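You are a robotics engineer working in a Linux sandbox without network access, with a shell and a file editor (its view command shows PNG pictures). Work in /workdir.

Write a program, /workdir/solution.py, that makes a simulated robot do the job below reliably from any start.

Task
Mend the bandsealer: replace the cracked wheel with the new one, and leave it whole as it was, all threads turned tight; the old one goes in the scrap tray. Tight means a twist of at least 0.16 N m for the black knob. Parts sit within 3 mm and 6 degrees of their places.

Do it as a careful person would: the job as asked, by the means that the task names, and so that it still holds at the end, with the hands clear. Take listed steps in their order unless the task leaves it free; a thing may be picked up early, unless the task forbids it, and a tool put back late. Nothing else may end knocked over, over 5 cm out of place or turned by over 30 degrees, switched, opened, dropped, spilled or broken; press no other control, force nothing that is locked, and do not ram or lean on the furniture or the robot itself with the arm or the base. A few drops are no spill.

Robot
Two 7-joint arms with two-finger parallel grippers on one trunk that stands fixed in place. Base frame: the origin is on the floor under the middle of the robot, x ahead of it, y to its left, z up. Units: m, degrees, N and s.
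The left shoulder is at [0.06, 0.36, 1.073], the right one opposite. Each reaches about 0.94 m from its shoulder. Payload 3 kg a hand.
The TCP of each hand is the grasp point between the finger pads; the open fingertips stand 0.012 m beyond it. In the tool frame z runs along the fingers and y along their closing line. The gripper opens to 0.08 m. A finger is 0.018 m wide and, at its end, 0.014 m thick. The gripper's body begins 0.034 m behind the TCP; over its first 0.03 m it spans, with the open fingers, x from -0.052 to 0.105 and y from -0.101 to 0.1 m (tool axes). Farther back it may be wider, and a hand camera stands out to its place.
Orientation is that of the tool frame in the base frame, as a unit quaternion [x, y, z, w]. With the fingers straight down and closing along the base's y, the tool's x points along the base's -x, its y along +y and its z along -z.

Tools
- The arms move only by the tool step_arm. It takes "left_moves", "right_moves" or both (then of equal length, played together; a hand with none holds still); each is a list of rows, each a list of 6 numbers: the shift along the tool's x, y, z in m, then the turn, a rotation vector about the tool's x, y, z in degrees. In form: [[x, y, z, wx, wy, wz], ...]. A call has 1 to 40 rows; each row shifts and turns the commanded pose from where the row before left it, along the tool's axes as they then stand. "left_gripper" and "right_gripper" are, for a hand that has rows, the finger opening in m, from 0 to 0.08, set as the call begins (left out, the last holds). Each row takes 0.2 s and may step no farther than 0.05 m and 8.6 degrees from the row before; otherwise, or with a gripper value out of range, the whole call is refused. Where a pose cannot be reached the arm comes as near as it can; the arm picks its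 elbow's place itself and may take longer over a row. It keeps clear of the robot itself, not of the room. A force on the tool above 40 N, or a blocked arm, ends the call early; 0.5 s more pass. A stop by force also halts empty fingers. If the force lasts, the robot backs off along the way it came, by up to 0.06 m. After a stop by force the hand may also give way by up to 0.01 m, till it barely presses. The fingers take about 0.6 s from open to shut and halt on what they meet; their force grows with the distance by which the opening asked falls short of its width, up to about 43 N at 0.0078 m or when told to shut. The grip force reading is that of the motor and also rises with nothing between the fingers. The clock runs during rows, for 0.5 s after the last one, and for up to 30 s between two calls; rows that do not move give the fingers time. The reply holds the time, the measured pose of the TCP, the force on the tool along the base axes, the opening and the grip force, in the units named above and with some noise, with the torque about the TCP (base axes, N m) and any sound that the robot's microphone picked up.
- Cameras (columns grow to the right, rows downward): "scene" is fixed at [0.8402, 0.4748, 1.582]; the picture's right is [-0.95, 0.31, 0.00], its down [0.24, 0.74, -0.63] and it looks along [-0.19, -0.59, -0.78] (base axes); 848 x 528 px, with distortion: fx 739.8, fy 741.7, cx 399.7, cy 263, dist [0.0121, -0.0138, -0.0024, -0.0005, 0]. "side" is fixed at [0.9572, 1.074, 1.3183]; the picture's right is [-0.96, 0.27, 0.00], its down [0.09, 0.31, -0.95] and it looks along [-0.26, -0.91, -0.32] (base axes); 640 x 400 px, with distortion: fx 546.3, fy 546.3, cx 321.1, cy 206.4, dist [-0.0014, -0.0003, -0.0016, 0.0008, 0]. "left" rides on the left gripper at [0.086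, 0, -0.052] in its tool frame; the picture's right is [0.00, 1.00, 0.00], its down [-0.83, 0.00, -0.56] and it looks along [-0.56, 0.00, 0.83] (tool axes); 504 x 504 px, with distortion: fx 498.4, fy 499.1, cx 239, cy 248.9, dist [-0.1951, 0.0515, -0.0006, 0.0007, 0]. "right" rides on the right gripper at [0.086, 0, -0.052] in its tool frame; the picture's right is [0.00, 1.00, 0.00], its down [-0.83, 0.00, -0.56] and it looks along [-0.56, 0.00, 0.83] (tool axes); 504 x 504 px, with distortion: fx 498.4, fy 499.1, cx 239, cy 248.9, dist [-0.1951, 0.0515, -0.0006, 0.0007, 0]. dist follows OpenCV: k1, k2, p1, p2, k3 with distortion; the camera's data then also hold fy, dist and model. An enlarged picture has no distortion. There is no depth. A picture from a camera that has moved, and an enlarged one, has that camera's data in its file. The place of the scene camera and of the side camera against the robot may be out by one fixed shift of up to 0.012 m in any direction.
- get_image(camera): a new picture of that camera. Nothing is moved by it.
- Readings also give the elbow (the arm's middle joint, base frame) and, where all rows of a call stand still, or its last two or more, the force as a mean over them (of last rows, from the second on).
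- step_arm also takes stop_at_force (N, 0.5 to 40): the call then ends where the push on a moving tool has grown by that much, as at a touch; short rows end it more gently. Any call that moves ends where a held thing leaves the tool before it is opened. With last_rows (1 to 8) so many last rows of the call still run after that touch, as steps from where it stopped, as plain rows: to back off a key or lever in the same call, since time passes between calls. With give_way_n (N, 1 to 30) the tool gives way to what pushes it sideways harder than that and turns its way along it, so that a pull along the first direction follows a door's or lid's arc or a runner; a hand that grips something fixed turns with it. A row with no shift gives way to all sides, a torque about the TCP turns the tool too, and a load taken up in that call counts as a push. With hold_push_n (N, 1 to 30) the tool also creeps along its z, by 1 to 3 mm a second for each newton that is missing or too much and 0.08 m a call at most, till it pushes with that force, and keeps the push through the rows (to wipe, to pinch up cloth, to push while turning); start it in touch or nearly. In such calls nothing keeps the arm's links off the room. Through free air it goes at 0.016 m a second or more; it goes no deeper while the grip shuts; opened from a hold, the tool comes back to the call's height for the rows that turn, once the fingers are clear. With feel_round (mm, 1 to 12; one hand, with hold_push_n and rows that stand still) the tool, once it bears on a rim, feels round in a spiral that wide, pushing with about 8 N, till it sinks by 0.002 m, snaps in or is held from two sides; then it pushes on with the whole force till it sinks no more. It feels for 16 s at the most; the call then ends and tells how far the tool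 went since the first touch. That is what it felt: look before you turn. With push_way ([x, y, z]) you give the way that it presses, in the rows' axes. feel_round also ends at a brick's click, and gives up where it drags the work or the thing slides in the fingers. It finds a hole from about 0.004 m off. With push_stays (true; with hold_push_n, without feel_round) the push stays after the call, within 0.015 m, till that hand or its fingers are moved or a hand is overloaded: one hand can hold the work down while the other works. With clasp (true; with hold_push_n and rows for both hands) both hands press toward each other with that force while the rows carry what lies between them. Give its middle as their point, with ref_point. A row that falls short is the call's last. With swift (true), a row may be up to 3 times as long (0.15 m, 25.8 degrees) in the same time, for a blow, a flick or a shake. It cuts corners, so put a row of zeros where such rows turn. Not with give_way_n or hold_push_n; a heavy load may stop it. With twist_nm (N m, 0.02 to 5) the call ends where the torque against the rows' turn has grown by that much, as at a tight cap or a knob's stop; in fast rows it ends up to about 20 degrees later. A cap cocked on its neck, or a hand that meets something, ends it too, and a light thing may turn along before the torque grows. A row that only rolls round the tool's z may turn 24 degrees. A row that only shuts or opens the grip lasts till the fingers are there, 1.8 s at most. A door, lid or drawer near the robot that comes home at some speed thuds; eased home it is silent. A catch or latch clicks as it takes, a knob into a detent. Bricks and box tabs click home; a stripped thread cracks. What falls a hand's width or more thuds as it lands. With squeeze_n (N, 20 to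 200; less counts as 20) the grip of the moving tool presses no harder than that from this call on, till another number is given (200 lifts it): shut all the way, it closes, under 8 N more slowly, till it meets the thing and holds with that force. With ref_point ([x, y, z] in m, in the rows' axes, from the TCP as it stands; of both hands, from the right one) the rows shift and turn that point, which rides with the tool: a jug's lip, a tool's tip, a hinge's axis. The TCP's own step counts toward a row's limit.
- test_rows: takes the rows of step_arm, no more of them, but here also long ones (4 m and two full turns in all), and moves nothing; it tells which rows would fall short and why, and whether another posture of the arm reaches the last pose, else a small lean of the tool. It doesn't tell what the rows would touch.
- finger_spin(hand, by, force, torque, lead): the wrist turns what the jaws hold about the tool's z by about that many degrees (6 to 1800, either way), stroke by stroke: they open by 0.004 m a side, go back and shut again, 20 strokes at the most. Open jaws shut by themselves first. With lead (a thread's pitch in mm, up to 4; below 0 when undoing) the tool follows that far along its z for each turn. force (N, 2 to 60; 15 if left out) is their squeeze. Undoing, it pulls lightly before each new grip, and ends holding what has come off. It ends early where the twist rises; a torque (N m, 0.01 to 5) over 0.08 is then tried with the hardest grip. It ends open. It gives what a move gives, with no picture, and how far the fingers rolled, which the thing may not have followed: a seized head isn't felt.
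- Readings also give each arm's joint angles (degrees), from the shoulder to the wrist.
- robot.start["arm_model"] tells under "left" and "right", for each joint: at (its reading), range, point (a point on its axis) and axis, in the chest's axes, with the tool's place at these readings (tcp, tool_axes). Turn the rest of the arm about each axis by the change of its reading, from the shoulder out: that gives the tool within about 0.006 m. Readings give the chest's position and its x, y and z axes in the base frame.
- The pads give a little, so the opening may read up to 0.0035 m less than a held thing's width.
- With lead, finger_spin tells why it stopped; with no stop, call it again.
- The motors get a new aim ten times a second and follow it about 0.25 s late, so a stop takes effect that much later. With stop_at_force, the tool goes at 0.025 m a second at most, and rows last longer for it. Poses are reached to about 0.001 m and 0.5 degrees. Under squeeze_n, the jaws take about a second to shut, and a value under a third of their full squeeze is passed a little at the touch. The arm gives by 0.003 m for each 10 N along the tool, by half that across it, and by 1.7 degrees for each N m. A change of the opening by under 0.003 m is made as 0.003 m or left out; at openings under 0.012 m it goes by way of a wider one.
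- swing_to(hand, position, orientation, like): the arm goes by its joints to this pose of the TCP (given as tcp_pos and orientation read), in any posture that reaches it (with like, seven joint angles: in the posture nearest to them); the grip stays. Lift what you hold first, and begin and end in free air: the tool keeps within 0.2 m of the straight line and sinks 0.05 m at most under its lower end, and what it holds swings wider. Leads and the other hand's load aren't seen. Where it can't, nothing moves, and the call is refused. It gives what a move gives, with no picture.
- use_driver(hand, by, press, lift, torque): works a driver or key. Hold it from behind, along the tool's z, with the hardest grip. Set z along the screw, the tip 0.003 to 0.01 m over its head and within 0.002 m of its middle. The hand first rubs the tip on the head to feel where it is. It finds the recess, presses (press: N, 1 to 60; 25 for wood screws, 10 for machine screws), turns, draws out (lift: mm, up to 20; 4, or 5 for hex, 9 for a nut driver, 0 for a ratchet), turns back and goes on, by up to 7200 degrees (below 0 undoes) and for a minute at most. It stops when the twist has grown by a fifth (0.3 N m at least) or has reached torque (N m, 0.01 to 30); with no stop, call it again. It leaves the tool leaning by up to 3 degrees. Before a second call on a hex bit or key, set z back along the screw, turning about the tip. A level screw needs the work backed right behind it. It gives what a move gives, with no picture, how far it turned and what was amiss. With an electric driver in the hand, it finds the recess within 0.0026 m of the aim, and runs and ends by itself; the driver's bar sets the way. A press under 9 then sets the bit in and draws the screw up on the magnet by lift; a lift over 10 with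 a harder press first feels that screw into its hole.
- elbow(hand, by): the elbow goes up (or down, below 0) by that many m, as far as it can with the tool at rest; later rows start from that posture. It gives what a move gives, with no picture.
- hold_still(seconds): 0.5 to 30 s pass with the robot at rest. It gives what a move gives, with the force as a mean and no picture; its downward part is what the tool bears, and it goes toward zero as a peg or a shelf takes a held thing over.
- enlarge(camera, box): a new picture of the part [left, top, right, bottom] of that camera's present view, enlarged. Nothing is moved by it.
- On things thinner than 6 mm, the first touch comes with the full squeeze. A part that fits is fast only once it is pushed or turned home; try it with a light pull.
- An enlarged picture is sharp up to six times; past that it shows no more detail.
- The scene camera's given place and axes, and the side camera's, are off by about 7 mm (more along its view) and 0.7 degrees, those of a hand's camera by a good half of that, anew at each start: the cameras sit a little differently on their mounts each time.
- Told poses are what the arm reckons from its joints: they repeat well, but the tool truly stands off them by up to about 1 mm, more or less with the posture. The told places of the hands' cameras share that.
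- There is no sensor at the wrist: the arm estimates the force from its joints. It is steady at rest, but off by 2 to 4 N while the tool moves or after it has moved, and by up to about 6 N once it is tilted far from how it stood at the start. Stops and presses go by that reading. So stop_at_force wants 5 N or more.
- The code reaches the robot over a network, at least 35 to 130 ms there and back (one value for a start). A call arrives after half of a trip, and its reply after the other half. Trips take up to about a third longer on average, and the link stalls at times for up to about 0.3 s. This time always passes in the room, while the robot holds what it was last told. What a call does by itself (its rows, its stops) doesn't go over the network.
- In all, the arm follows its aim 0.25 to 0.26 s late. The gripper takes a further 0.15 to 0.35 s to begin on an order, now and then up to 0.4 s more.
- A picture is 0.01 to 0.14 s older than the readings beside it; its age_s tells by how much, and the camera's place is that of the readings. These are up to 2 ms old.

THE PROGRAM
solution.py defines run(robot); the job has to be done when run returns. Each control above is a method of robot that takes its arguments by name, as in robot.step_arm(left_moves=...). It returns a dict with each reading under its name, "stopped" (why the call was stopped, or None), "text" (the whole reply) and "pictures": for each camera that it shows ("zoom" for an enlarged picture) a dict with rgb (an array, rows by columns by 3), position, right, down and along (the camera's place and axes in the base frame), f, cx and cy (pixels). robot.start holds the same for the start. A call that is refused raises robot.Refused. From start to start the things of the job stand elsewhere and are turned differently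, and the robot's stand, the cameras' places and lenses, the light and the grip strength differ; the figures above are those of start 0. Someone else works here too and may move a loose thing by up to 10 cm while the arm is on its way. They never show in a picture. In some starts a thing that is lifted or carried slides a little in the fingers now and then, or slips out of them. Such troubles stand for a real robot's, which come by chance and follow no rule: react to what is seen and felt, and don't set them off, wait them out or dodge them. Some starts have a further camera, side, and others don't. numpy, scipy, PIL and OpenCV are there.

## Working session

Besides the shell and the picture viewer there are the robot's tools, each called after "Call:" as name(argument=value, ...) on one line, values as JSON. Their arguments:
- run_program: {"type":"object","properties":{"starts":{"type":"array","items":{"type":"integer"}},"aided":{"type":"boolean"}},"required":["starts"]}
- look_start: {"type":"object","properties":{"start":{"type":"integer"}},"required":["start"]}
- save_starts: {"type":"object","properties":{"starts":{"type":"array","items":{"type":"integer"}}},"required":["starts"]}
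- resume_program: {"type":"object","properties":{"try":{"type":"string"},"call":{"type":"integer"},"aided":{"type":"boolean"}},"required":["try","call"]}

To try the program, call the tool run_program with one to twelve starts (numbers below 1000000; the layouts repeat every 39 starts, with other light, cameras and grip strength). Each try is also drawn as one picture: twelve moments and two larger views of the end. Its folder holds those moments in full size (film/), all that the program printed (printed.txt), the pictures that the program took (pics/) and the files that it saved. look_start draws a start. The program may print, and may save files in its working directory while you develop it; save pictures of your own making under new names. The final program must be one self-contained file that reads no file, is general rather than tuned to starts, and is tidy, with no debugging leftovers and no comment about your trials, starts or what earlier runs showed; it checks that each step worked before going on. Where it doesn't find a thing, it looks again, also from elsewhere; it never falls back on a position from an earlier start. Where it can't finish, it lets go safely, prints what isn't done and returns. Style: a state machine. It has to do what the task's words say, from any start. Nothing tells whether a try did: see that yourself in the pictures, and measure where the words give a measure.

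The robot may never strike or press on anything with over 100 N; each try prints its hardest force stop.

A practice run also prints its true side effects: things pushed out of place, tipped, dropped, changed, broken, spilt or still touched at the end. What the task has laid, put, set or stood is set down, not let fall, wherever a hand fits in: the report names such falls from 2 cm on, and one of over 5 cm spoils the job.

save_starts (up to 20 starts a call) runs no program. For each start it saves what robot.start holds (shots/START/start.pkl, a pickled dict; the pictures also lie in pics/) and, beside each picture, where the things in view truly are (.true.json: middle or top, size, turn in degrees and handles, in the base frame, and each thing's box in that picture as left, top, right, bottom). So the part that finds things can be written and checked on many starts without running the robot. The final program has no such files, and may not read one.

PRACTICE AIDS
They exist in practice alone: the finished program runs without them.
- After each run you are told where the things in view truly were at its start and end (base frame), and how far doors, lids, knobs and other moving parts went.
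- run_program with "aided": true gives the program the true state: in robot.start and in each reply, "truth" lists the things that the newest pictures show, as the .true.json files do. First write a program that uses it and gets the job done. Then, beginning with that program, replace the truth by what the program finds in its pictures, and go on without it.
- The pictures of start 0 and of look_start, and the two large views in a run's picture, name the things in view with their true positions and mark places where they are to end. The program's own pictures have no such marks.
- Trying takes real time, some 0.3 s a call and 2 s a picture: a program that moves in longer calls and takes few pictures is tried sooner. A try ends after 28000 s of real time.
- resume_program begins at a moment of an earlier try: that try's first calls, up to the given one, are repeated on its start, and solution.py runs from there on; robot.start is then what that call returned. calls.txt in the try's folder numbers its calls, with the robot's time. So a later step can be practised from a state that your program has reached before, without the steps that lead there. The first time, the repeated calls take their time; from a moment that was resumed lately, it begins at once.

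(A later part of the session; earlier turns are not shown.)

```bash
cd /workdir && ls && wc -l src/*.py && cat build.sh && sh build.sh && cat src/a_head.py src/b_view.py
```

```text
__pycache__
build.sh
cal1.py
cal2.py
cal2t.py
cal3.py
cal4.py
col.py
d26.npy
d26t.npy
dev.py
ed.py
final.py
geo.py
lg.sh
lib0.py
m.py
mon.sh
mon.txt
mont.py
per.py
pics
runs
s.py
shots
solution.py
src
src_v1
start0
summ.py
t1.py
t10.py
t11.py
t12.py
t13.py
t14.py
t15.py
t2.py
t3.py
t4.py
t5.py
t6.py
t7.py
t8.py
t9.py
tab.py
v
  135 src/a_head.py
  199 src/b_view.py
  184 src/c_fit.py
  126 src/d_hand.py
   89 src/e_room.py
  355 src/f_job.py
  215 src/g_job.py
   25 src/x_collect.py
   19 src/x_shape.py
   17 src/x_twist.py
   71 src/z_debug.py
 1435 total
cd /workdir
cat src/a_head.py src/b_view.py src/c_fit.py src/d_hand.py src/e_room.py src/f_job.py src/g_job.py > final.py
cp final.py per.py
if [ "$1" = final ]; then cp final.py solution.py; else cat final.py src/z_debug.py > solution.py; fi
python3 -m py_compile solution.py; wc -l final.py
1303 final.py
"""Mend the band sealer: swap its cracked pressure wheel for the new one.

The job is a state machine (class Job). Parts are spotted by colour and then measured by fitting
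their outlines in the hand cameras' pictures. What stands around is mapped by stereo, and each
grip is chosen for reach and clearance. Lengths are in m, angles in degrees, forces in N.
A pose is a 4x4 matrix; a part's pose lies at the middle of its top face.
"""
from collections import Counter
from dataclasses import dataclass
from enum import Enum
from functools import cached_property
from itertools import product
from typing import Callable

import cv2
import numpy as np
from scipy.ndimage import gaussian_filter1d, map_coordinates
from scipy.optimize import least_squares
from scipy.spatial.transform import Rotation, Slerp

UP = np.array([0.0, 0.0, 1.0])

# The parts.
WHEEL_R, WHEEL_H, HUB_R, HUB_H, HOLE_HALF = 0.026, 0.024, 0.016, 0.001, 0.0063
KNOB_R, KNOB_H, KNOB_LOBE, KNOB_CHAMFER, BORE_R = 0.0148, 0.020, 0.0006, 0.0011, 0.0041
TRAY_HALF, TRAY_H, TRAY_WALL = np.array([0.055, 0.065]), 0.03, 0.004
THREAD_PITCH = 1.25  # mm
THREAD_LENGTH = 0.008  # the knob takes its thread this far above its seat
TIGHT = 0.35  # N m, with a margin over the 0.16 that the job asks

# The sealer's frame: on the shaft, level with the seated wheel's top; y points to the drive wheel.
DECK_Z, BENCH_Z, STUD_TOP = -0.030, -0.096, 0.013
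DRIVE_WHEEL, DRIVE_WHEEL_R = np.array([0.0, 0.0539, -0.001]), 0.0259
PULLEYS, PULLEY_R = np.array([[x, y, -0.0072] for x in (-0.0656, -0.1373) for y in (0.0126, 0.0406)]), 0.0114
HEATERS = np.array([[x, y, -0.010] for x in (-0.09, -0.11) for y in (0.013, 0.041)])
BARE_DECK = np.array([[x, y, DECK_Z] for x in (-0.08, -0.12) for y in (-0.025, 0.085)])
DECK_BOX = (-0.153, 0.088, -0.038, 0.102, DECK_Z)  # x from, x to, y from, y to, top
SEALER_BOXES = [DECK_BOX, (-0.15, -0.052, -0.001, 0.054, -0.006), (0.043, 0.067, -0.05, -0.038, -0.045),
                (-0.175, 0.11, 0.018, 0.046, -0.088)]
SEALER_POSTS = [(DRIVE_WHEEL, DRIVE_WHEEL_R), (DRIVE_WHEEL + 0.006 * UP, 0.005), (STUD_TOP * UP, 0.008)]
KNOB_REST = np.array([0.064, 0.078, DECK_Z])
DECK_RESTS = np.array([[0.056, -0.004, DECK_Z], [0.058, 0.012, DECK_Z], KNOB_REST])

# The robot. The camera mount's columns are the picture's right, down and along, and its place.
CAMERA_MOUNT = np.array([[0, -0.8264, -0.563, 0.086], [1, 0, 0, 0], [0, -0.563, 0.8264, -0.052], [0, 0, 0, 1]])
WRIST_BACK, WRIST_ASIDE = 0.207, 0.088  # from the TCP to the wrist's middle
HAND_BOXES = [(-0.022, 0.022, -0.103, 0.103, -0.05, -0.034), (-0.031, 0.031, -0.103, 0.103, -0.11, -0.05),
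              (-0.053, -0.03, -0.017, 0.017, -0.085, -0.046), (0.07, 0.111, -0.015, 0.015, -0.09, -0.049)]
FINGER_TAPER = ([-0.034, -0.022, 0.012], [0.027, 0.027, 0.014])  # places along the tool, and thickness there
FRONT = np.array([0.42, 0.0])  # the free space before the robot, from which a hand looks around
USUAL_BENCH = 0.74  # the height at which the search begins; the real one is measured
HIGH, LOW = 0.36, 0.18  # the TCP's heights over the bench to look around, and to look closer
HOVER = 0.06  # how far the TCP stands off a part to measure it
TAKE_PLAY, LEAVE_PLAY = 0.015, 0.008  # the fingers stand so much wider than a part to take it, and to leave it
TOUCH, PULL, SQUEEZE = 8.0, 25.0, 40.0
STILL = [0.0] * 6
TRIES = 5  # of each step of the job


# ------------------------------------------------------------------------------------------ poses

def pose(position, rotation=np.eye(3)):
    matrix = np.eye(4)
    matrix[:3, :3], matrix[:3, 3] = rotation, position
    return matrix


def turn(axis, angle):
    return Rotation.from_euler(axis, angle, degrees=True).as_matrix()


def yawed(angle, position=(0, 0, 0)):
    return pose(position, turn("z", angle))


def nudge(matrix, x):
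    """The pose shifted by x[:3] and turned by the rotation vector x[3:], along its own axes."""
    return matrix @ pose(x[:3], Rotation.from_rotvec(x[3:], degrees=True).as_matrix())


def raised(matrix, height):
    return pose(height * UP) @ matrix


def backed(tool, distance=HOVER):
    return tool @ pose(-distance * UP)


def apply(matrix, points):
    return np.asarray(points) @ matrix[:3, :3].T + matrix[:3, 3]


def inverse(matrix):
    return np.linalg.inv(matrix)


def unit(vectors):
    return vectors / np.linalg.norm(vectors, axis=-1, keepdims=True)


def yaw_of(matrix):
    """Heading of a pose, read from its y axis, which stays level when a tool leans."""
    return np.degrees(np.arctan2(-matrix[..., 0, 1], matrix[..., 1, 1]))


def tilt_of(matrix):
    return np.degrees(np.arccos(np.clip(matrix[..., 2, 2], -1, 1)))


def levelled(matrix):
    return yawed(yaw_of(matrix), matrix[:3, 3])


def wrap(angle, period=360.0):
    return (angle + period / 2) % period - period / 2


def tool_pose(position, yaw, lean=0.0):
    """Fingers down, the camera facing along yaw; a positive lean tips the fingers that way too."""
    return pose(position, turn("z", yaw) @ turn("y", 180 - lean))


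def apart(a, b):
    """Distance and angle between two poses."""
    angle = Rotation.from_matrix(a[:3, :3].T @ b[:3, :3]).magnitude()
    return np.linalg.norm(a[:3, 3] - b[:3, 3]), np.degrees(angle)


# Grips on a round part: a row for each hold and lean, a column for each yaw. The plain rows come first;
# the others hold the part off its middle or by its brim, which serves only to get it out of a tight spot.
LEANS, YAWS = (-50, -40, -30, -20, -10, -5, 0, 5, 10, 20, 30, 40), range(0, 360, 10)
HOLDS = [(ahead, 0, higher) for higher in (0, 0.004) for ahead in (0, 0.006, -0.006)]
GRIPS = np.array([[yawed(yaw) @ tool_pose(hold, 0, lean) for yaw in YAWS] for hold in HOLDS for lean in LEANS])
GRIP_COSTS = np.array([[(lean / 20) ** 2 + 2 * np.count_nonzero(hold)] for hold in HOLDS for lean in LEANS])
PLAIN_ROWS, ALL_ROWS = np.arange(len(LEANS)), np.arange(len(GRIPS))


# --------------------------------------------------------------------------------------- pictures

class View:
    """A picture with its camera. For a hand camera, tool and opening tell where the fingers are."""

    def __init__(self, picture, camera=None, tool=None, opening=None):
        axes = np.stack([picture["right"], picture["down"], picture["along"]], 1)
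        self.told = pose(picture["position"], axes)
        self.camera = self.told if camera is None else camera
        self.tool, self.opening = tool, opening
        self.rgb = np.asarray(picture["rgb"], np.float32)
        self.size = np.array(self.rgb.shape[1::-1])
        self.focal = np.array([picture["f"], picture.get("fy", picture["f"])])
        self.middle = np.array([picture["cx"], picture["cy"]])
        self.dist = np.array(picture.get("dist", np.zeros(5)), float)

    def pixels(self, local):
        """Pixels of points given in the camera's own frame."""
        depth = np.maximum(local[..., 2], 1e-3)
        x, y = np.clip(local[..., 0] / depth, -2, 2), np.clip(local[..., 1] / depth, -2, 2)
        k1, k2, p1, p2, k3 = self.dist
        r2 = x * x + y * y
        gain = 1 + r2 * (k1 + r2 * (k2 + r2 * k3))
        bent = [x * gain + 2 * p1 * x * y + p2 * (r2 + 2 * x * x), y * gain + p1 * (r2 + 2 * y * y) + 2 * p2 * x * y]
        return np.stack(bent, -1) * self.focal + self.middle

    def project(self, points):
        return self.pixels(apply(inverse(self.camera), points))

    def rays(self, step):
        """The line of sight of every step-th pixel in the camera's own frame, at a depth of 1."""
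        uv = np.dstack(np.meshgrid(*(np.arange(0.0, n, step) for n in self.size)))
        lens = np.array([[self.focal[0], 0, self.middle[0]], [0, self.focal[1], self.middle[1]], [0, 0, 1]])
        xy = cv2.undistortPoints(uv.reshape(-1, 1, 2), lens, self.dist).reshape(uv.shape)
        return np.dstack([xy, np.ones(uv.shape[:2])])

    def read(self, image, points):
        """Values of an image at a 2-D array of points; 0 outside the picture."""
        uv = self.project(points).astype(np.float32)
        return cv2.remap(image.astype(np.float32), uv[..., 0], uv[..., 1], cv2.INTER_LINEAR)

    @cached_property
    def balanced(self):
        """The picture scaled so that its pale surfaces are a neutral 1."""
        sample = self.rgb[::4, ::4].reshape(-1, 3)
        high = sample.max(1)
        pale = sample[(high - sample.min(1) < 0.3 * high) & (high < 250)]
        if len(pale) < 100:
            return self.rgb / max(high.mean(), 1.0)
        return self.rgb / np.median(pale[pale.max(1) >= np.percentile(pale.max(1), 40)], 0)

    @cached_property
    def light(self):
        return self.balanced.mean(2)

    @cached_property
    def shade(self):
        return np.log(self.light + 0.05)

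    @cached_property
    def colourless(self):
        """Falls with the red, brown or yellow in a pixel, whatever its brightness."""
        red, blue = self.balanced[..., 0], self.balanced[..., 2]
        return (blue - red) / (blue + red + 0.1)

    @cached_property
    def clear(self):
        """Mask of the pixels that the hand's own fingers do not cover."""
        mask = np.ones(self.rgb.shape[:2], np.uint8)
        if self.tool is not None:
            for side in (-1, 1):
                corners = [[x, side * (self.opening / 2 + y), z] for x in (-0.011, 0.011)
                           for y, z in ((-0.001, 0.013), (0.016, 0.013), (-0.001, -0.03), (0.03, -0.02))]
                hull = cv2.convexHull(self.project(apply(self.tool, corners)).astype(np.int32))
                cv2.fillConvexPoly(mask, hull, 0)
        return mask > 0

    @cached_property
    def detail(self):
        """Edges of brightness and of hue at an even contrast, and as a third layer the clear mask."""
        logs = np.log(self.balanced + 0.1)
        layers = np.dstack([logs.mean(2), 2 * (logs[..., 0] - logs[..., 1])])
        band = cv2.GaussianBlur(layers, (0, 0), 1.2) - cv2.GaussianBlur(layers, (0, 0), 4)
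        band /= np.sqrt(cv2.GaussianBlur((band ** 2).sum(2), (0, 0), 4) + 0.005 ** 2)[..., None]
        return np.dstack([band, cv2.erode(self.clear.astype(np.uint8), np.ones((13, 13)))]).astype(np.float32)

    @cached_property
    def colours(self):
        hue, sat, value = cv2.split(cv2.cvtColor(cv2.GaussianBlur(self.balanced, (0, 0), 0.7), cv2.COLOR_RGB2HSV))
        hue = wrap(hue)
        masks = {"red": (hue > -15) & (hue < 14) & (sat > 0.4) & (value > 0.3),
                 "brown": (hue > 14) & (hue < 33) & (sat > 0.28) & (value > 0.2) & (value < 1.0),
                 "yellow": (hue > 36) & (hue < 62) & (sat > 0.38) & (value > 0.3),
                 "pale": (sat < 0.25) & (value > 0.7),
                 "dark": (sat < 0.3) & (value < 0.62) | (value < 0.2)}
        return {name: mask & self.clear for name, mask in masks.items()}


class Plan:
    """A square grid of places around a point, onto which pictures are laid as if seen from above."""

    def __init__(self, middle, half, cell=0.002):
        self.cell = cell
        steps = np.arange(-half, half + cell / 2, cell)
        self.xy = np.stack(np.meshgrid(middle[0] + steps, middle[1] + steps), -1)

    def at(self, z):
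        return np.dstack([self.xy, np.full(self.xy.shape[:2], z)])

    def offsets(self, reach):
        steps = np.arange(-round(reach / self.cell), round(reach / self.cell) + 1) * self.cell
        return np.meshgrid(steps, steps)

    def ring_mean(self, image, inner, outer):
        radius = np.hypot(*self.offsets(outer))
        kernel = ((radius >= inner) & (radius <= outer)).astype(np.float32)
        return cv2.filter2D(image, -1, kernel / kernel.sum(), borderType=cv2.BORDER_CONSTANT)

    def peaks(self, score, z, least, count=4):
        """The best separate places of a score map, as (score, point)."""
        score, found = score.copy(), []
        while len(found) < count and score.max() >= least:
            index = np.unravel_index(score.argmax(), score.shape)
            found.append((float(score[index]), np.append(self.xy[index], z)))
            score[np.linalg.norm(self.xy - self.xy[index], axis=2) < 0.025] = -np.inf
        return found


def spot_sealer(view, plan, z):
    """Candidates (score, pose) for the sealer: a brown wheel with the drive wheel and heaters by it."""
    colours, found = view.colours, []
    yaws = np.arange(-180, 180, 2.0)
    metal = np.vstack([circle(0.014, 0, 4) + DRIVE_WHEEL, PULLEYS, BARE_DECK])
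    brown = plan.ring_mean(view.read(colours["brown"], plan.at(z - 0.006)), 0.017, 0.025)
    for share, point in plan.peaks(brown, z, 0.3):
        frames = [yawed(yaw, point) for yaw in yaws]
        yellow = view.read(colours["yellow"], np.array([apply(f, HEATERS) for f in frames])).mean(1)
        pale = view.read(colours["pale"], np.array([apply(f, metal) for f in frames])).mean(1)
        score = share * gaussian_filter1d(yellow * pale ** 2, 2, mode="wrap")
        found.append((score.max(), frames[score.argmax()]))
    return [item for item in found if item[0] > 0.1]


def spot_wheel(view, plan, z, colour):
    """Candidates (score, point) for a wheel whose top lies at z: coloured tyre, pale hub, dark hole."""
    top = plan.at(z)
    pale = view.read(view.colours["pale"], top)
    tyre = plan.ring_mean(view.read(view.colours[colour], top), 0.018, 0.024)
    hub, hole = plan.ring_mean(pale, 0.009, 0.014), 1 - plan.ring_mean(pale, 0, 0.004)
    return plan.peaks(tyre * (0.3 + 0.7 * hub) * (0.6 + 0.4 * hole), z, 0.25)


def spot_knob(view, plan, z, colour):
    """Candidates (score, point) for the knob with its top at z: a lone dark post."""
    dark = view.colours[colour]
    post = np.minimum(view.read(dark, plan.at(z - 0.002)), view.read(dark, plan.at(z - KNOB_H + 0.002)))
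    return plan.peaks(plan.ring_mean(post, 0, 0.013) - plan.ring_mean(post, 0.018, 0.024), z, 0.45)


def spot_tray(view, plan, bench):
    """The best (score, pose) for the tray; what the hand or its load hides counts neither way."""
    known = view.clear & ~view.colours["brown"]
    votes = np.where(view.colours["yellow"], 1.0, -1.0) * known
    solid = np.minimum(view.read(votes, plan.at(bench + 0.003)), view.read(votes, plan.at(bench + TRAY_H - 0.002)))
    x, y = plan.offsets(0.09)
    best = (0.0, None)
    for yaw in np.arange(0, 180, 3.0):
        c, s = np.cos(np.radians(yaw)), np.sin(np.radians(yaw))
        kernel = ((abs(c * x + s * y) < TRAY_HALF[0]) & (abs(c * y - s * x) < TRAY_HALF[1])).astype(np.float32)
        score = cv2.filter2D(solid, -1, kernel / kernel.sum(), borderType=cv2.BORDER_CONSTANT)
        for value, point in plan.peaks(score, bench, best[0], 1):
            best = (value, yawed(yaw, point))
    return best


def stereo_points(views):
    """Points on the edges that several views, taken a few cm apart, agree on (a plane sweep)."""
    first, step = views[0], 0.07
    rays, wanted, nearness = first.rays(2), first.detail[::2, ::2], np.arange(0.7, 7.5, step)
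    costs = np.zeros((len(nearness), *rays.shape[:2]), np.float32)
    for view in views[1:]:
        offset = inverse(view.told) @ first.told
        turned = rays @ offset[:3, :3].T
        for cost, near in zip(costs, nearness):
            uv = view.pixels(turned + near * offset[:3, 3]).astype(np.float32)
            seen = cv2.remap(view.detail, uv, None, cv2.INTER_LINEAR)
            mismatch = np.where(seen[..., 2] > 0.99, ((seen - wanted)[..., :2] ** 2).sum(2), 1)
            cost += cv2.blur(mismatch, (5, 5)) / (len(views) - 1)
    best = np.clip(costs.argmin(0), 1, len(nearness) - 2)
    before, at, after = (np.take_along_axis(costs, best[None] + i, 0)[0] for i in (-1, 0, 1))
    for aside in range(-3, 4):
        np.put_along_axis(costs, np.clip(best[None] + aside, 0, len(nearness) - 1), np.inf, 0)
    rival = costs.min(0)
    sure = np.where((at < 0.4 * rival) & (rival > 0.25) & (wanted[..., 2] > 0), best, -99).astype(np.int16)
    sure = cv2.filterSpeckles(sure, -99, 25, 1)[0] >= 0
    near = nearness[best] + step * np.clip(0.5 * (before - after) / (before - 2 * at + after + 1e-9), -0.5, 0.5)
    return apply(first.camera, (rays / near[..., None])[sure])
```

```bash
cd /workdir && cat src/c_fit.py src/d_hand.py
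```

```text
# ----------------------------------------------------------------------------------- outline fits
# An outline is a list of edges (points, towards, image): the image rises across the edge in the
# direction "towards". All are given in the frame of the thing that they belong to.

def circle(radius, z, count=48):
    angles = np.linspace(0, 2 * np.pi, count, endpoint=False)
    return np.stack([radius * np.cos(angles), radius * np.sin(angles), np.full(count, float(z))], 1)


def line(a, b, towards, image, count=10):
    return np.linspace(a, b, count), np.tile(np.asarray(towards, float), (count, 1)), image


def rim(radius, z, image, sign=1, count=48):
    return circle(radius, z, count), sign * circle(1.0, 0, count), image


def arc(radius, z, image, eye, near, side, sign=1, count=48):
    """The half of a cylinder's upper (side 1) or lower (side -1) rim that is near the eye, or the other half."""
    points, outward = circle(radius, z, count), circle(1.0, 0, count)
    facing = ((eye - points) * outward).sum(1) * (1 if near else -1)
    order = np.roll(np.arange(count), -facing.argmin())
    order = order[facing[order] > 0]
    return points[order], sign * (outward[order] + 0.2 * side * UP), image


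def drum(radius, top, foot, image, eye, sign=1, count=48):
    """The two arcs that bound a cylinder as the eye sees it."""
    return [arc(radius, top, image, eye, eye[2] < top, 1, sign, count),
            arc(radius, foot, image, eye, eye[2] > foot, -1, sign, count)]


def tyre_outline(view, eye):
    return drum(WHEEL_R, -0.0025, 0.0025 - WHEEL_H, view.colourless, eye)


def wheel_outline(view, eye):
    edges = tyre_outline(view, eye)
    if unit(eye)[2] > 0.15:
        edges += drum(HUB_R, -0.0002, -HUB_H, view.colourless, eye, -1)
        for quarter in range(4):
            out, along = turn("z", 90 * quarter)[:, :2].T
            edges.append(line(HOLE_HALF * (out - 0.75 * along), HOLE_HALF * (out + 0.75 * along), out, view.light))
    return edges


def knob_outline(view, eye):
    def lobed(points, towards, image):
        angle = np.arctan2(points[:, 1], points[:, 0])
        points[:, :2] *= 1 - KNOB_LOBE * (1 - np.cos(8 * angle))[:, None] / KNOB_R
        return points, towards, image

    edges = [lobed(*edge) for edge in drum(KNOB_R, -KNOB_CHAMFER, KNOB_CHAMFER - KNOB_H, view.shade, eye, 1, 96)]
    if unit(eye)[2] > 0.15:
        edges += [rim(BORE_R, 0, view.shade), lobed(*arc(KNOB_R, -KNOB_CHAMFER, view.shade, eye, True, 0, -1, 96))]
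    return edges


def sealer_outline(view, eye):
    """The tyre of the wheel on the shaft, and the tops of the drive wheel and the pulleys."""
    discs = [(DRIVE_WHEEL, rim(DRIVE_WHEEL_R, 0, view.light, sign=-1))]
    discs += [(middle, rim(PULLEY_R, 0, view.colourless, sign=-1, count=24)) for middle in PULLEYS]
    return tyre_outline(view, eye) + [(points + middle, towards, image) for middle, (points, towards, image) in discs]


def finger_outline(view, eye):
    """The edges of the dark finger pads, in the frame of the camera on its nominal mount."""
    half, top, tip, thick, edges = 0.0086, -0.00613, 0.00948, 0.0094, []
    for side in (-1, 1):
        near, far, outer = (side * (view.opening / 2 + y) for y in (0.0025, thick - 0.002, thick))
        edges += [line([half, outer, top + 0.002], [half, outer, tip - 0.003], [0, side, 0], view.light),
                  line([half, near, top], [half, far, top], [-1, 0, 0], view.light),
                  line([half - 0.0005, near, tip], [half - 0.0005, far, tip], [1, 0, 1], view.light)]
    return [(apply(inverse(CAMERA_MOUNT), points), towards @ CAMERA_MOUNT[:3, :3], image)
            for points, towards, image in edges]


def find_edges(view, frame, outline, reach, hidden):
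    """Search across each edge of an outline; gives model points, pixels found and edge normals."""
    local = inverse(view.camera) @ frame
    steps = np.arange(-reach, reach + 0.01, 0.25)
    found, tried = [], 0
    for points, towards, image in outline(view, inverse(local)[:3, 3]):
        if len(points) < 3:
            continue
        uv = view.pixels(apply(local, points))
        tangent = np.gradient(uv, axis=0)
        normal = tangent[:, ::-1] * [1, -1] / (np.linalg.norm(tangent, axis=1, keepdims=True) + 1e-9)
        normal *= np.sign(((view.pixels(apply(local, points + 1e-4 * towards)) - uv) * normal).sum(1))[:, None]
        across = uv[:, None] + steps[:, None] * normal[:, None]
        profile = map_coordinates(image, [across[..., 1], across[..., 0]], order=1, mode="nearest")
        slope = gaussian_filter1d(profile, 3 + reach / 4, axis=1, order=1, mode="nearest") / 0.25
        peak = (slope * (1 - 0.5 * (steps / reach) ** 2)).argmax(1)
        inner, row = np.clip(peak, 1, len(steps) - 2), np.arange(len(uv))
        before, at, after = slope[row, inner - 1], slope[row, inner], slope[row, inner + 1]
        offset = steps[inner] + np.clip((before - after) / np.minimum(before - 2 * at + after, -1e-9), -4, 4) / 8
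        seen = (uv > 3).all(1) & (uv < view.size - 4).all(1)
        if hidden:
            seen[seen] = view.clear[uv[seen, 1].astype(int), uv[seen, 0].astype(int)]
        good = seen & (peak == inner) & (at > 0.008)
        tried += seen.sum()
        found.append((points[good], (uv + offset[:, None] * normal)[good], normal[good]))
    return (*(np.concatenate(column) for column in zip(*found)), tried)


def fit_outline(view, guess, outline, slack, reaches=(0.004, 0.002, 0.001, 0.0005, 0.0005), hidden=True):
    """Refine a pose by its outline. slack: how far each of the six coordinates is free to stray.

    Gives the pose and the share of the visible outline that was found where the pose puts it.
    """
    x, slack, to_camera = np.zeros(6), np.asarray(slack, float), inverse(view.camera)
    scale = view.focal[0] / max(apart(view.camera, guess)[0], 0.11)
    for reach in np.clip(scale * np.array(reaches), 2.5, 16):
        points, pixels, normals, tried = find_edges(view, nudge(guess, x * slack), outline, reach, hidden)
        if len(points) < 20:
            return guess, 0.0

        def misses(x):
            return ((view.pixels(apply(to_camera @ nudge(guess, x * slack), points)) - pixels) * normals).sum(1)

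        def residuals(x):
            return np.append(np.arcsinh(misses(x) / (0.15 * reach)), x)

        x = least_squares(residuals, x, loss="soft_l1", f_scale=1.0, max_nfev=15).x
    return nudge(guess, x * slack), float((abs(misses(x)) < 1.0).sum() / tried)


def measure_mount(view):
    """The hand camera's true place on the tool, from where it sees the fingers; None if unclear."""
    points, towards, _ = zip(*finger_outline(view, None))
    points, towards = np.concatenate(points), np.concatenate(towards)
    across, deep = np.arange(-0.010, 0.0101, 0.001), np.arange(-0.02, 0.0201, 0.001)
    shifts = np.stack(np.meshgrid(across, across, deep), -1).reshape(-1, 1, 3)
    shade = cv2.GaussianBlur(view.shade, (0, 0), 1.5)

    def shade_at(step):
        uv = view.pixels(points + shifts + step * towards).astype(np.float32)
        return cv2.remap(shade, uv[..., 0], uv[..., 1], cv2.INTER_LINEAR, borderMode=cv2.BORDER_REPLICATE)

    contrast = np.clip(shade_at(0.001) - shade_at(-0.001), -0.5, 0.5).sum(1)
    guess = view.camera @ pose(shifts[contrast.argmax(), 0])
    slack, reaches = [0.003] * 3 + [0.01, 0.01, 0.3], (0.002, 0.001, 0.0005, 0.0005)
    seen, share = fit_outline(view, guess, finger_outline, slack, reaches, hidden=False)
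    return CAMERA_MOUNT @ inverse(seen) @ view.camera if share > 0.8 else None


@dataclass(eq=False)
class Part:
    """A loose part: what it looks like, how it is gripped, and where it was last seen."""
    name: str
    colour: str
    spot: Callable
    outline: Callable
    radius: float
    height: float
    symmetry: int  # it looks the same when turned by this angle
    depth: float  # the TCP grips it this far under its top
    pose: np.ndarray = None  # None while its place is not known
    last: np.ndarray = None  # where to look for it first

    @property
    def foot(self):
        """Points spread over its underside."""
        return np.vstack([circle(self.radius * share, -self.height, 24) for share in (0.2, 0.6, 1)])

    def lose(self, near):
        self.pose, self.last = None, near[:3, 3]

    def measure(self, view, guess, shift=0.003, tilt=1.0):
        """The part's pose near a guess, however it is turned, and the share of its outline found."""
        starts = [guess @ yawed(self.symmetry * third / 3) for third in (0, 1, -1)]
        slack = [shift] * 3 + [tilt, tilt, self.symmetry / 6]
        found, share = max((fit_outline(view, start, self.outline, slack) for start in starts), key=lambda fit: fit[1])
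        turned = yaw_of(inverse(guess) @ found)
        return found @ yawed(wrap(turned, self.symmetry) - turned), share

    def detect(self, view, plan, floors):
        """Poses at which a picture shows the part standing on one of these floors, the best first."""
        spots = [point for floor in floors for _, point in self.spot(view, plan, floor + self.height, self.colour)]
        fits = [(*self.measure(view, pose(point), 0.005), point) for point in spots]
        return [found for found, share, point in sorted(fits, key=lambda fit: -fit[1])
                if share > 0.5 and abs(found[2, 3] - point[2]) < 0.012]


# ------------------------------------------------------------------------------------------ hands

class Setback(Exception):
    """A step did not work out; the job recovers and tries again."""


class Hand:
    """One arm with its gripper and camera. Both hands share one dict of the latest readings."""

    def __init__(self, robot, name, readings):
        self.robot, self.name, self.readings = robot, name, readings
        model = readings["arm_model"][name]
        self.shoulder = np.add(readings["chest position"], model["point"][0])
        self.roll_sense, self.roll_middle = np.sign(model["axis"][6][2]), np.mean(model["range"][6])
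        self.mount, self.calibrated = CAMERA_MOUNT, False
        self.part, self.held = None, None  # what it holds, and that part's pose in the tool frame

    @property
    def tool(self):
        rotation = Rotation.from_quat(self.readings[self.name + "_orientation"]).as_matrix()
        return pose(self.readings[self.name + "_tcp_pos"], rotation)

    @property
    def opening(self):
        return self.readings[self.name + "_opening"]

    @property
    def skin(self):
        """Points on the hand and on what it holds, in the tool frame."""
        skin = hand_skin(self.opening)
        return np.vstack([skin, apply(self.held, self.part.foot)]) if self.part else skin

    def call(self, control, **arguments):
        reply = getattr(self.robot, control)(**arguments)
        self.readings.update(reply)
        return reply

    def azimuth(self, tools):
        offset = tools[..., :2, 3] - self.shoulder[:2]
        return np.degrees(np.arctan2(offset[..., 1], offset[..., 0]))

    def roll(self, tools):
        """About how far the last joint would stand from the middle of its range."""
        return wrap(yaw_of(tools) - self.azimuth(tools) - self.roll_sense * self.roll_middle)

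    def turn_between(self, start, goal):
        """The change of yaw from a pose like the present one to a goal, the way that the wrist can."""
        short = wrap(yaw_of(goal) - yaw_of(start))
        rolled = self.roll_sense * (self.readings[self.name + "_joint angles"][6] - self.roll_middle)
        wanted = self.roll(goal) - rolled + wrap(self.azimuth(goal) - self.azimuth(start))
        return np.where(abs(short) < 5, short, wanted + wrap(short - wanted))

    def wrist(self, tools):
        along = tools[..., :3, 2]
        flange = tools[..., :3, 3] - WRIST_BACK * along
        outward = flange - self.shoulder
        return flange - WRIST_ASIDE * unit(outward - along * (outward * along).sum(-1, keepdims=True))

    def strain(self, tools):
        """The cost of poses for the arm: 0 well within its reach, infinite beyond it."""
        stretch, roll = np.linalg.norm(self.wrist(tools) - self.shoulder, axis=-1), abs(self.roll(tools))
        cost = (np.maximum(stretch - 0.65, 0) / 0.04) ** 2 + (np.maximum(0.29 - stretch, 0) / 0.04) ** 2 + (roll / 150) ** 4
        return np.where((stretch > 0.235) & (stretch < 0.714) & (roll < 155), cost, np.inf)

    def path(self, start, goal, step):
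        """Poses along the straight way from start to goal."""
        yaw, change = yaw_of(start), float(self.turn_between(start, goal))
        leans = Rotation.from_matrix([turn("z", -yaw) @ start[:3, :3], turn("z", -yaw - change) @ goal[:3, :3]])
        angle = abs(change) + np.degrees((leans[0].inv() * leans[1]).magnitude())
        shares = np.linspace(0, 1, 2 + int(max(apart(start, goal)[0] / step, angle / 8)))
        return np.array([pose((1 - s) * start[:3, 3] + s * goal[:3, 3], turn("z", yaw + s * change) @ lean)
                         for s, lean in zip(shares, Slerp([0, 1], leans)(shares).as_matrix())])

    def step(self, rows, **options):
        """Play some rows. Tells whether they ran to their end."""
        stopped = self.call("step_arm", **{self.name + "_moves": rows}, **options)["stopped"]
        self.check_grip()
        return not stopped

    def move(self, goal, step=0.03, guard=None):
        """Go straight to a pose; with guard (N), stop at a touch. Tells whether the way was free."""
        poses = self.path(self.tool, goal, step)
        steps = inverse(poses[:-1]) @ poses[1:]
        turns = Rotation.from_matrix(steps[:, :3, :3]).as_rotvec(degrees=True)
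        rows, options = np.hstack([steps[:, :3, 3], turns]).tolist() + [STILL], {"stop_at_force": guard} if guard else {}
        return all(self.step(rows[first:first + 40], **options) for first in range(0, len(rows), 40))

    def go(self, goal, step=0.03, guard=None):
        """A move that has to arrive."""
        if self.move(goal, step, guard) and apart(self.tool, goal)[0] > 0.002:
            self.move(goal, 0.005, TOUCH)
        distance, angle = apart(self.tool, goal)
        if distance > 0.004 or angle > 3:
            raise Setback(f"the {self.name} hand stopped {distance * 1000:.0f} mm short")

    def settle(self, goal, within):
        """Take up the sideways error that the joints' friction leaves of a move."""
        for _ in range(4):
            level = raised(goal, self.tool[2, 3] - goal[2, 3])
            distance, angle = apart(self.tool, level)
            if distance < within and angle < 0.7:
                break
            self.move(level, 0.003, TOUCH)

    def grip(self, opening):
        self.call("step_arm", **{self.name + "_moves": [STILL], self.name + "_gripper": opening}, squeeze_n=SQUEEZE)

    def open(self, opening):
        if abs(self.opening - opening) > 0.003:
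            self.grip(opening)

    def check_grip(self):
        if self.part and self.opening < 2 * self.part.radius - 0.008:
            part, self.part = self.part, None
            part.lose(self.tool)
            raise Setback(f"the {part.name} slipped out of the fingers")

    def view(self):
        picture, tool = self.call("get_image", camera=self.name)["pictures"][self.name], self.tool
        if not self.calibrated and not self.part:
            mount = measure_mount(View(picture, tool @ CAMERA_MOUNT, tool, self.opening))
            if mount is not None:
                self.mount, self.calibrated = mount, True
        return View(picture, tool @ self.mount, tool, self.opening)
```

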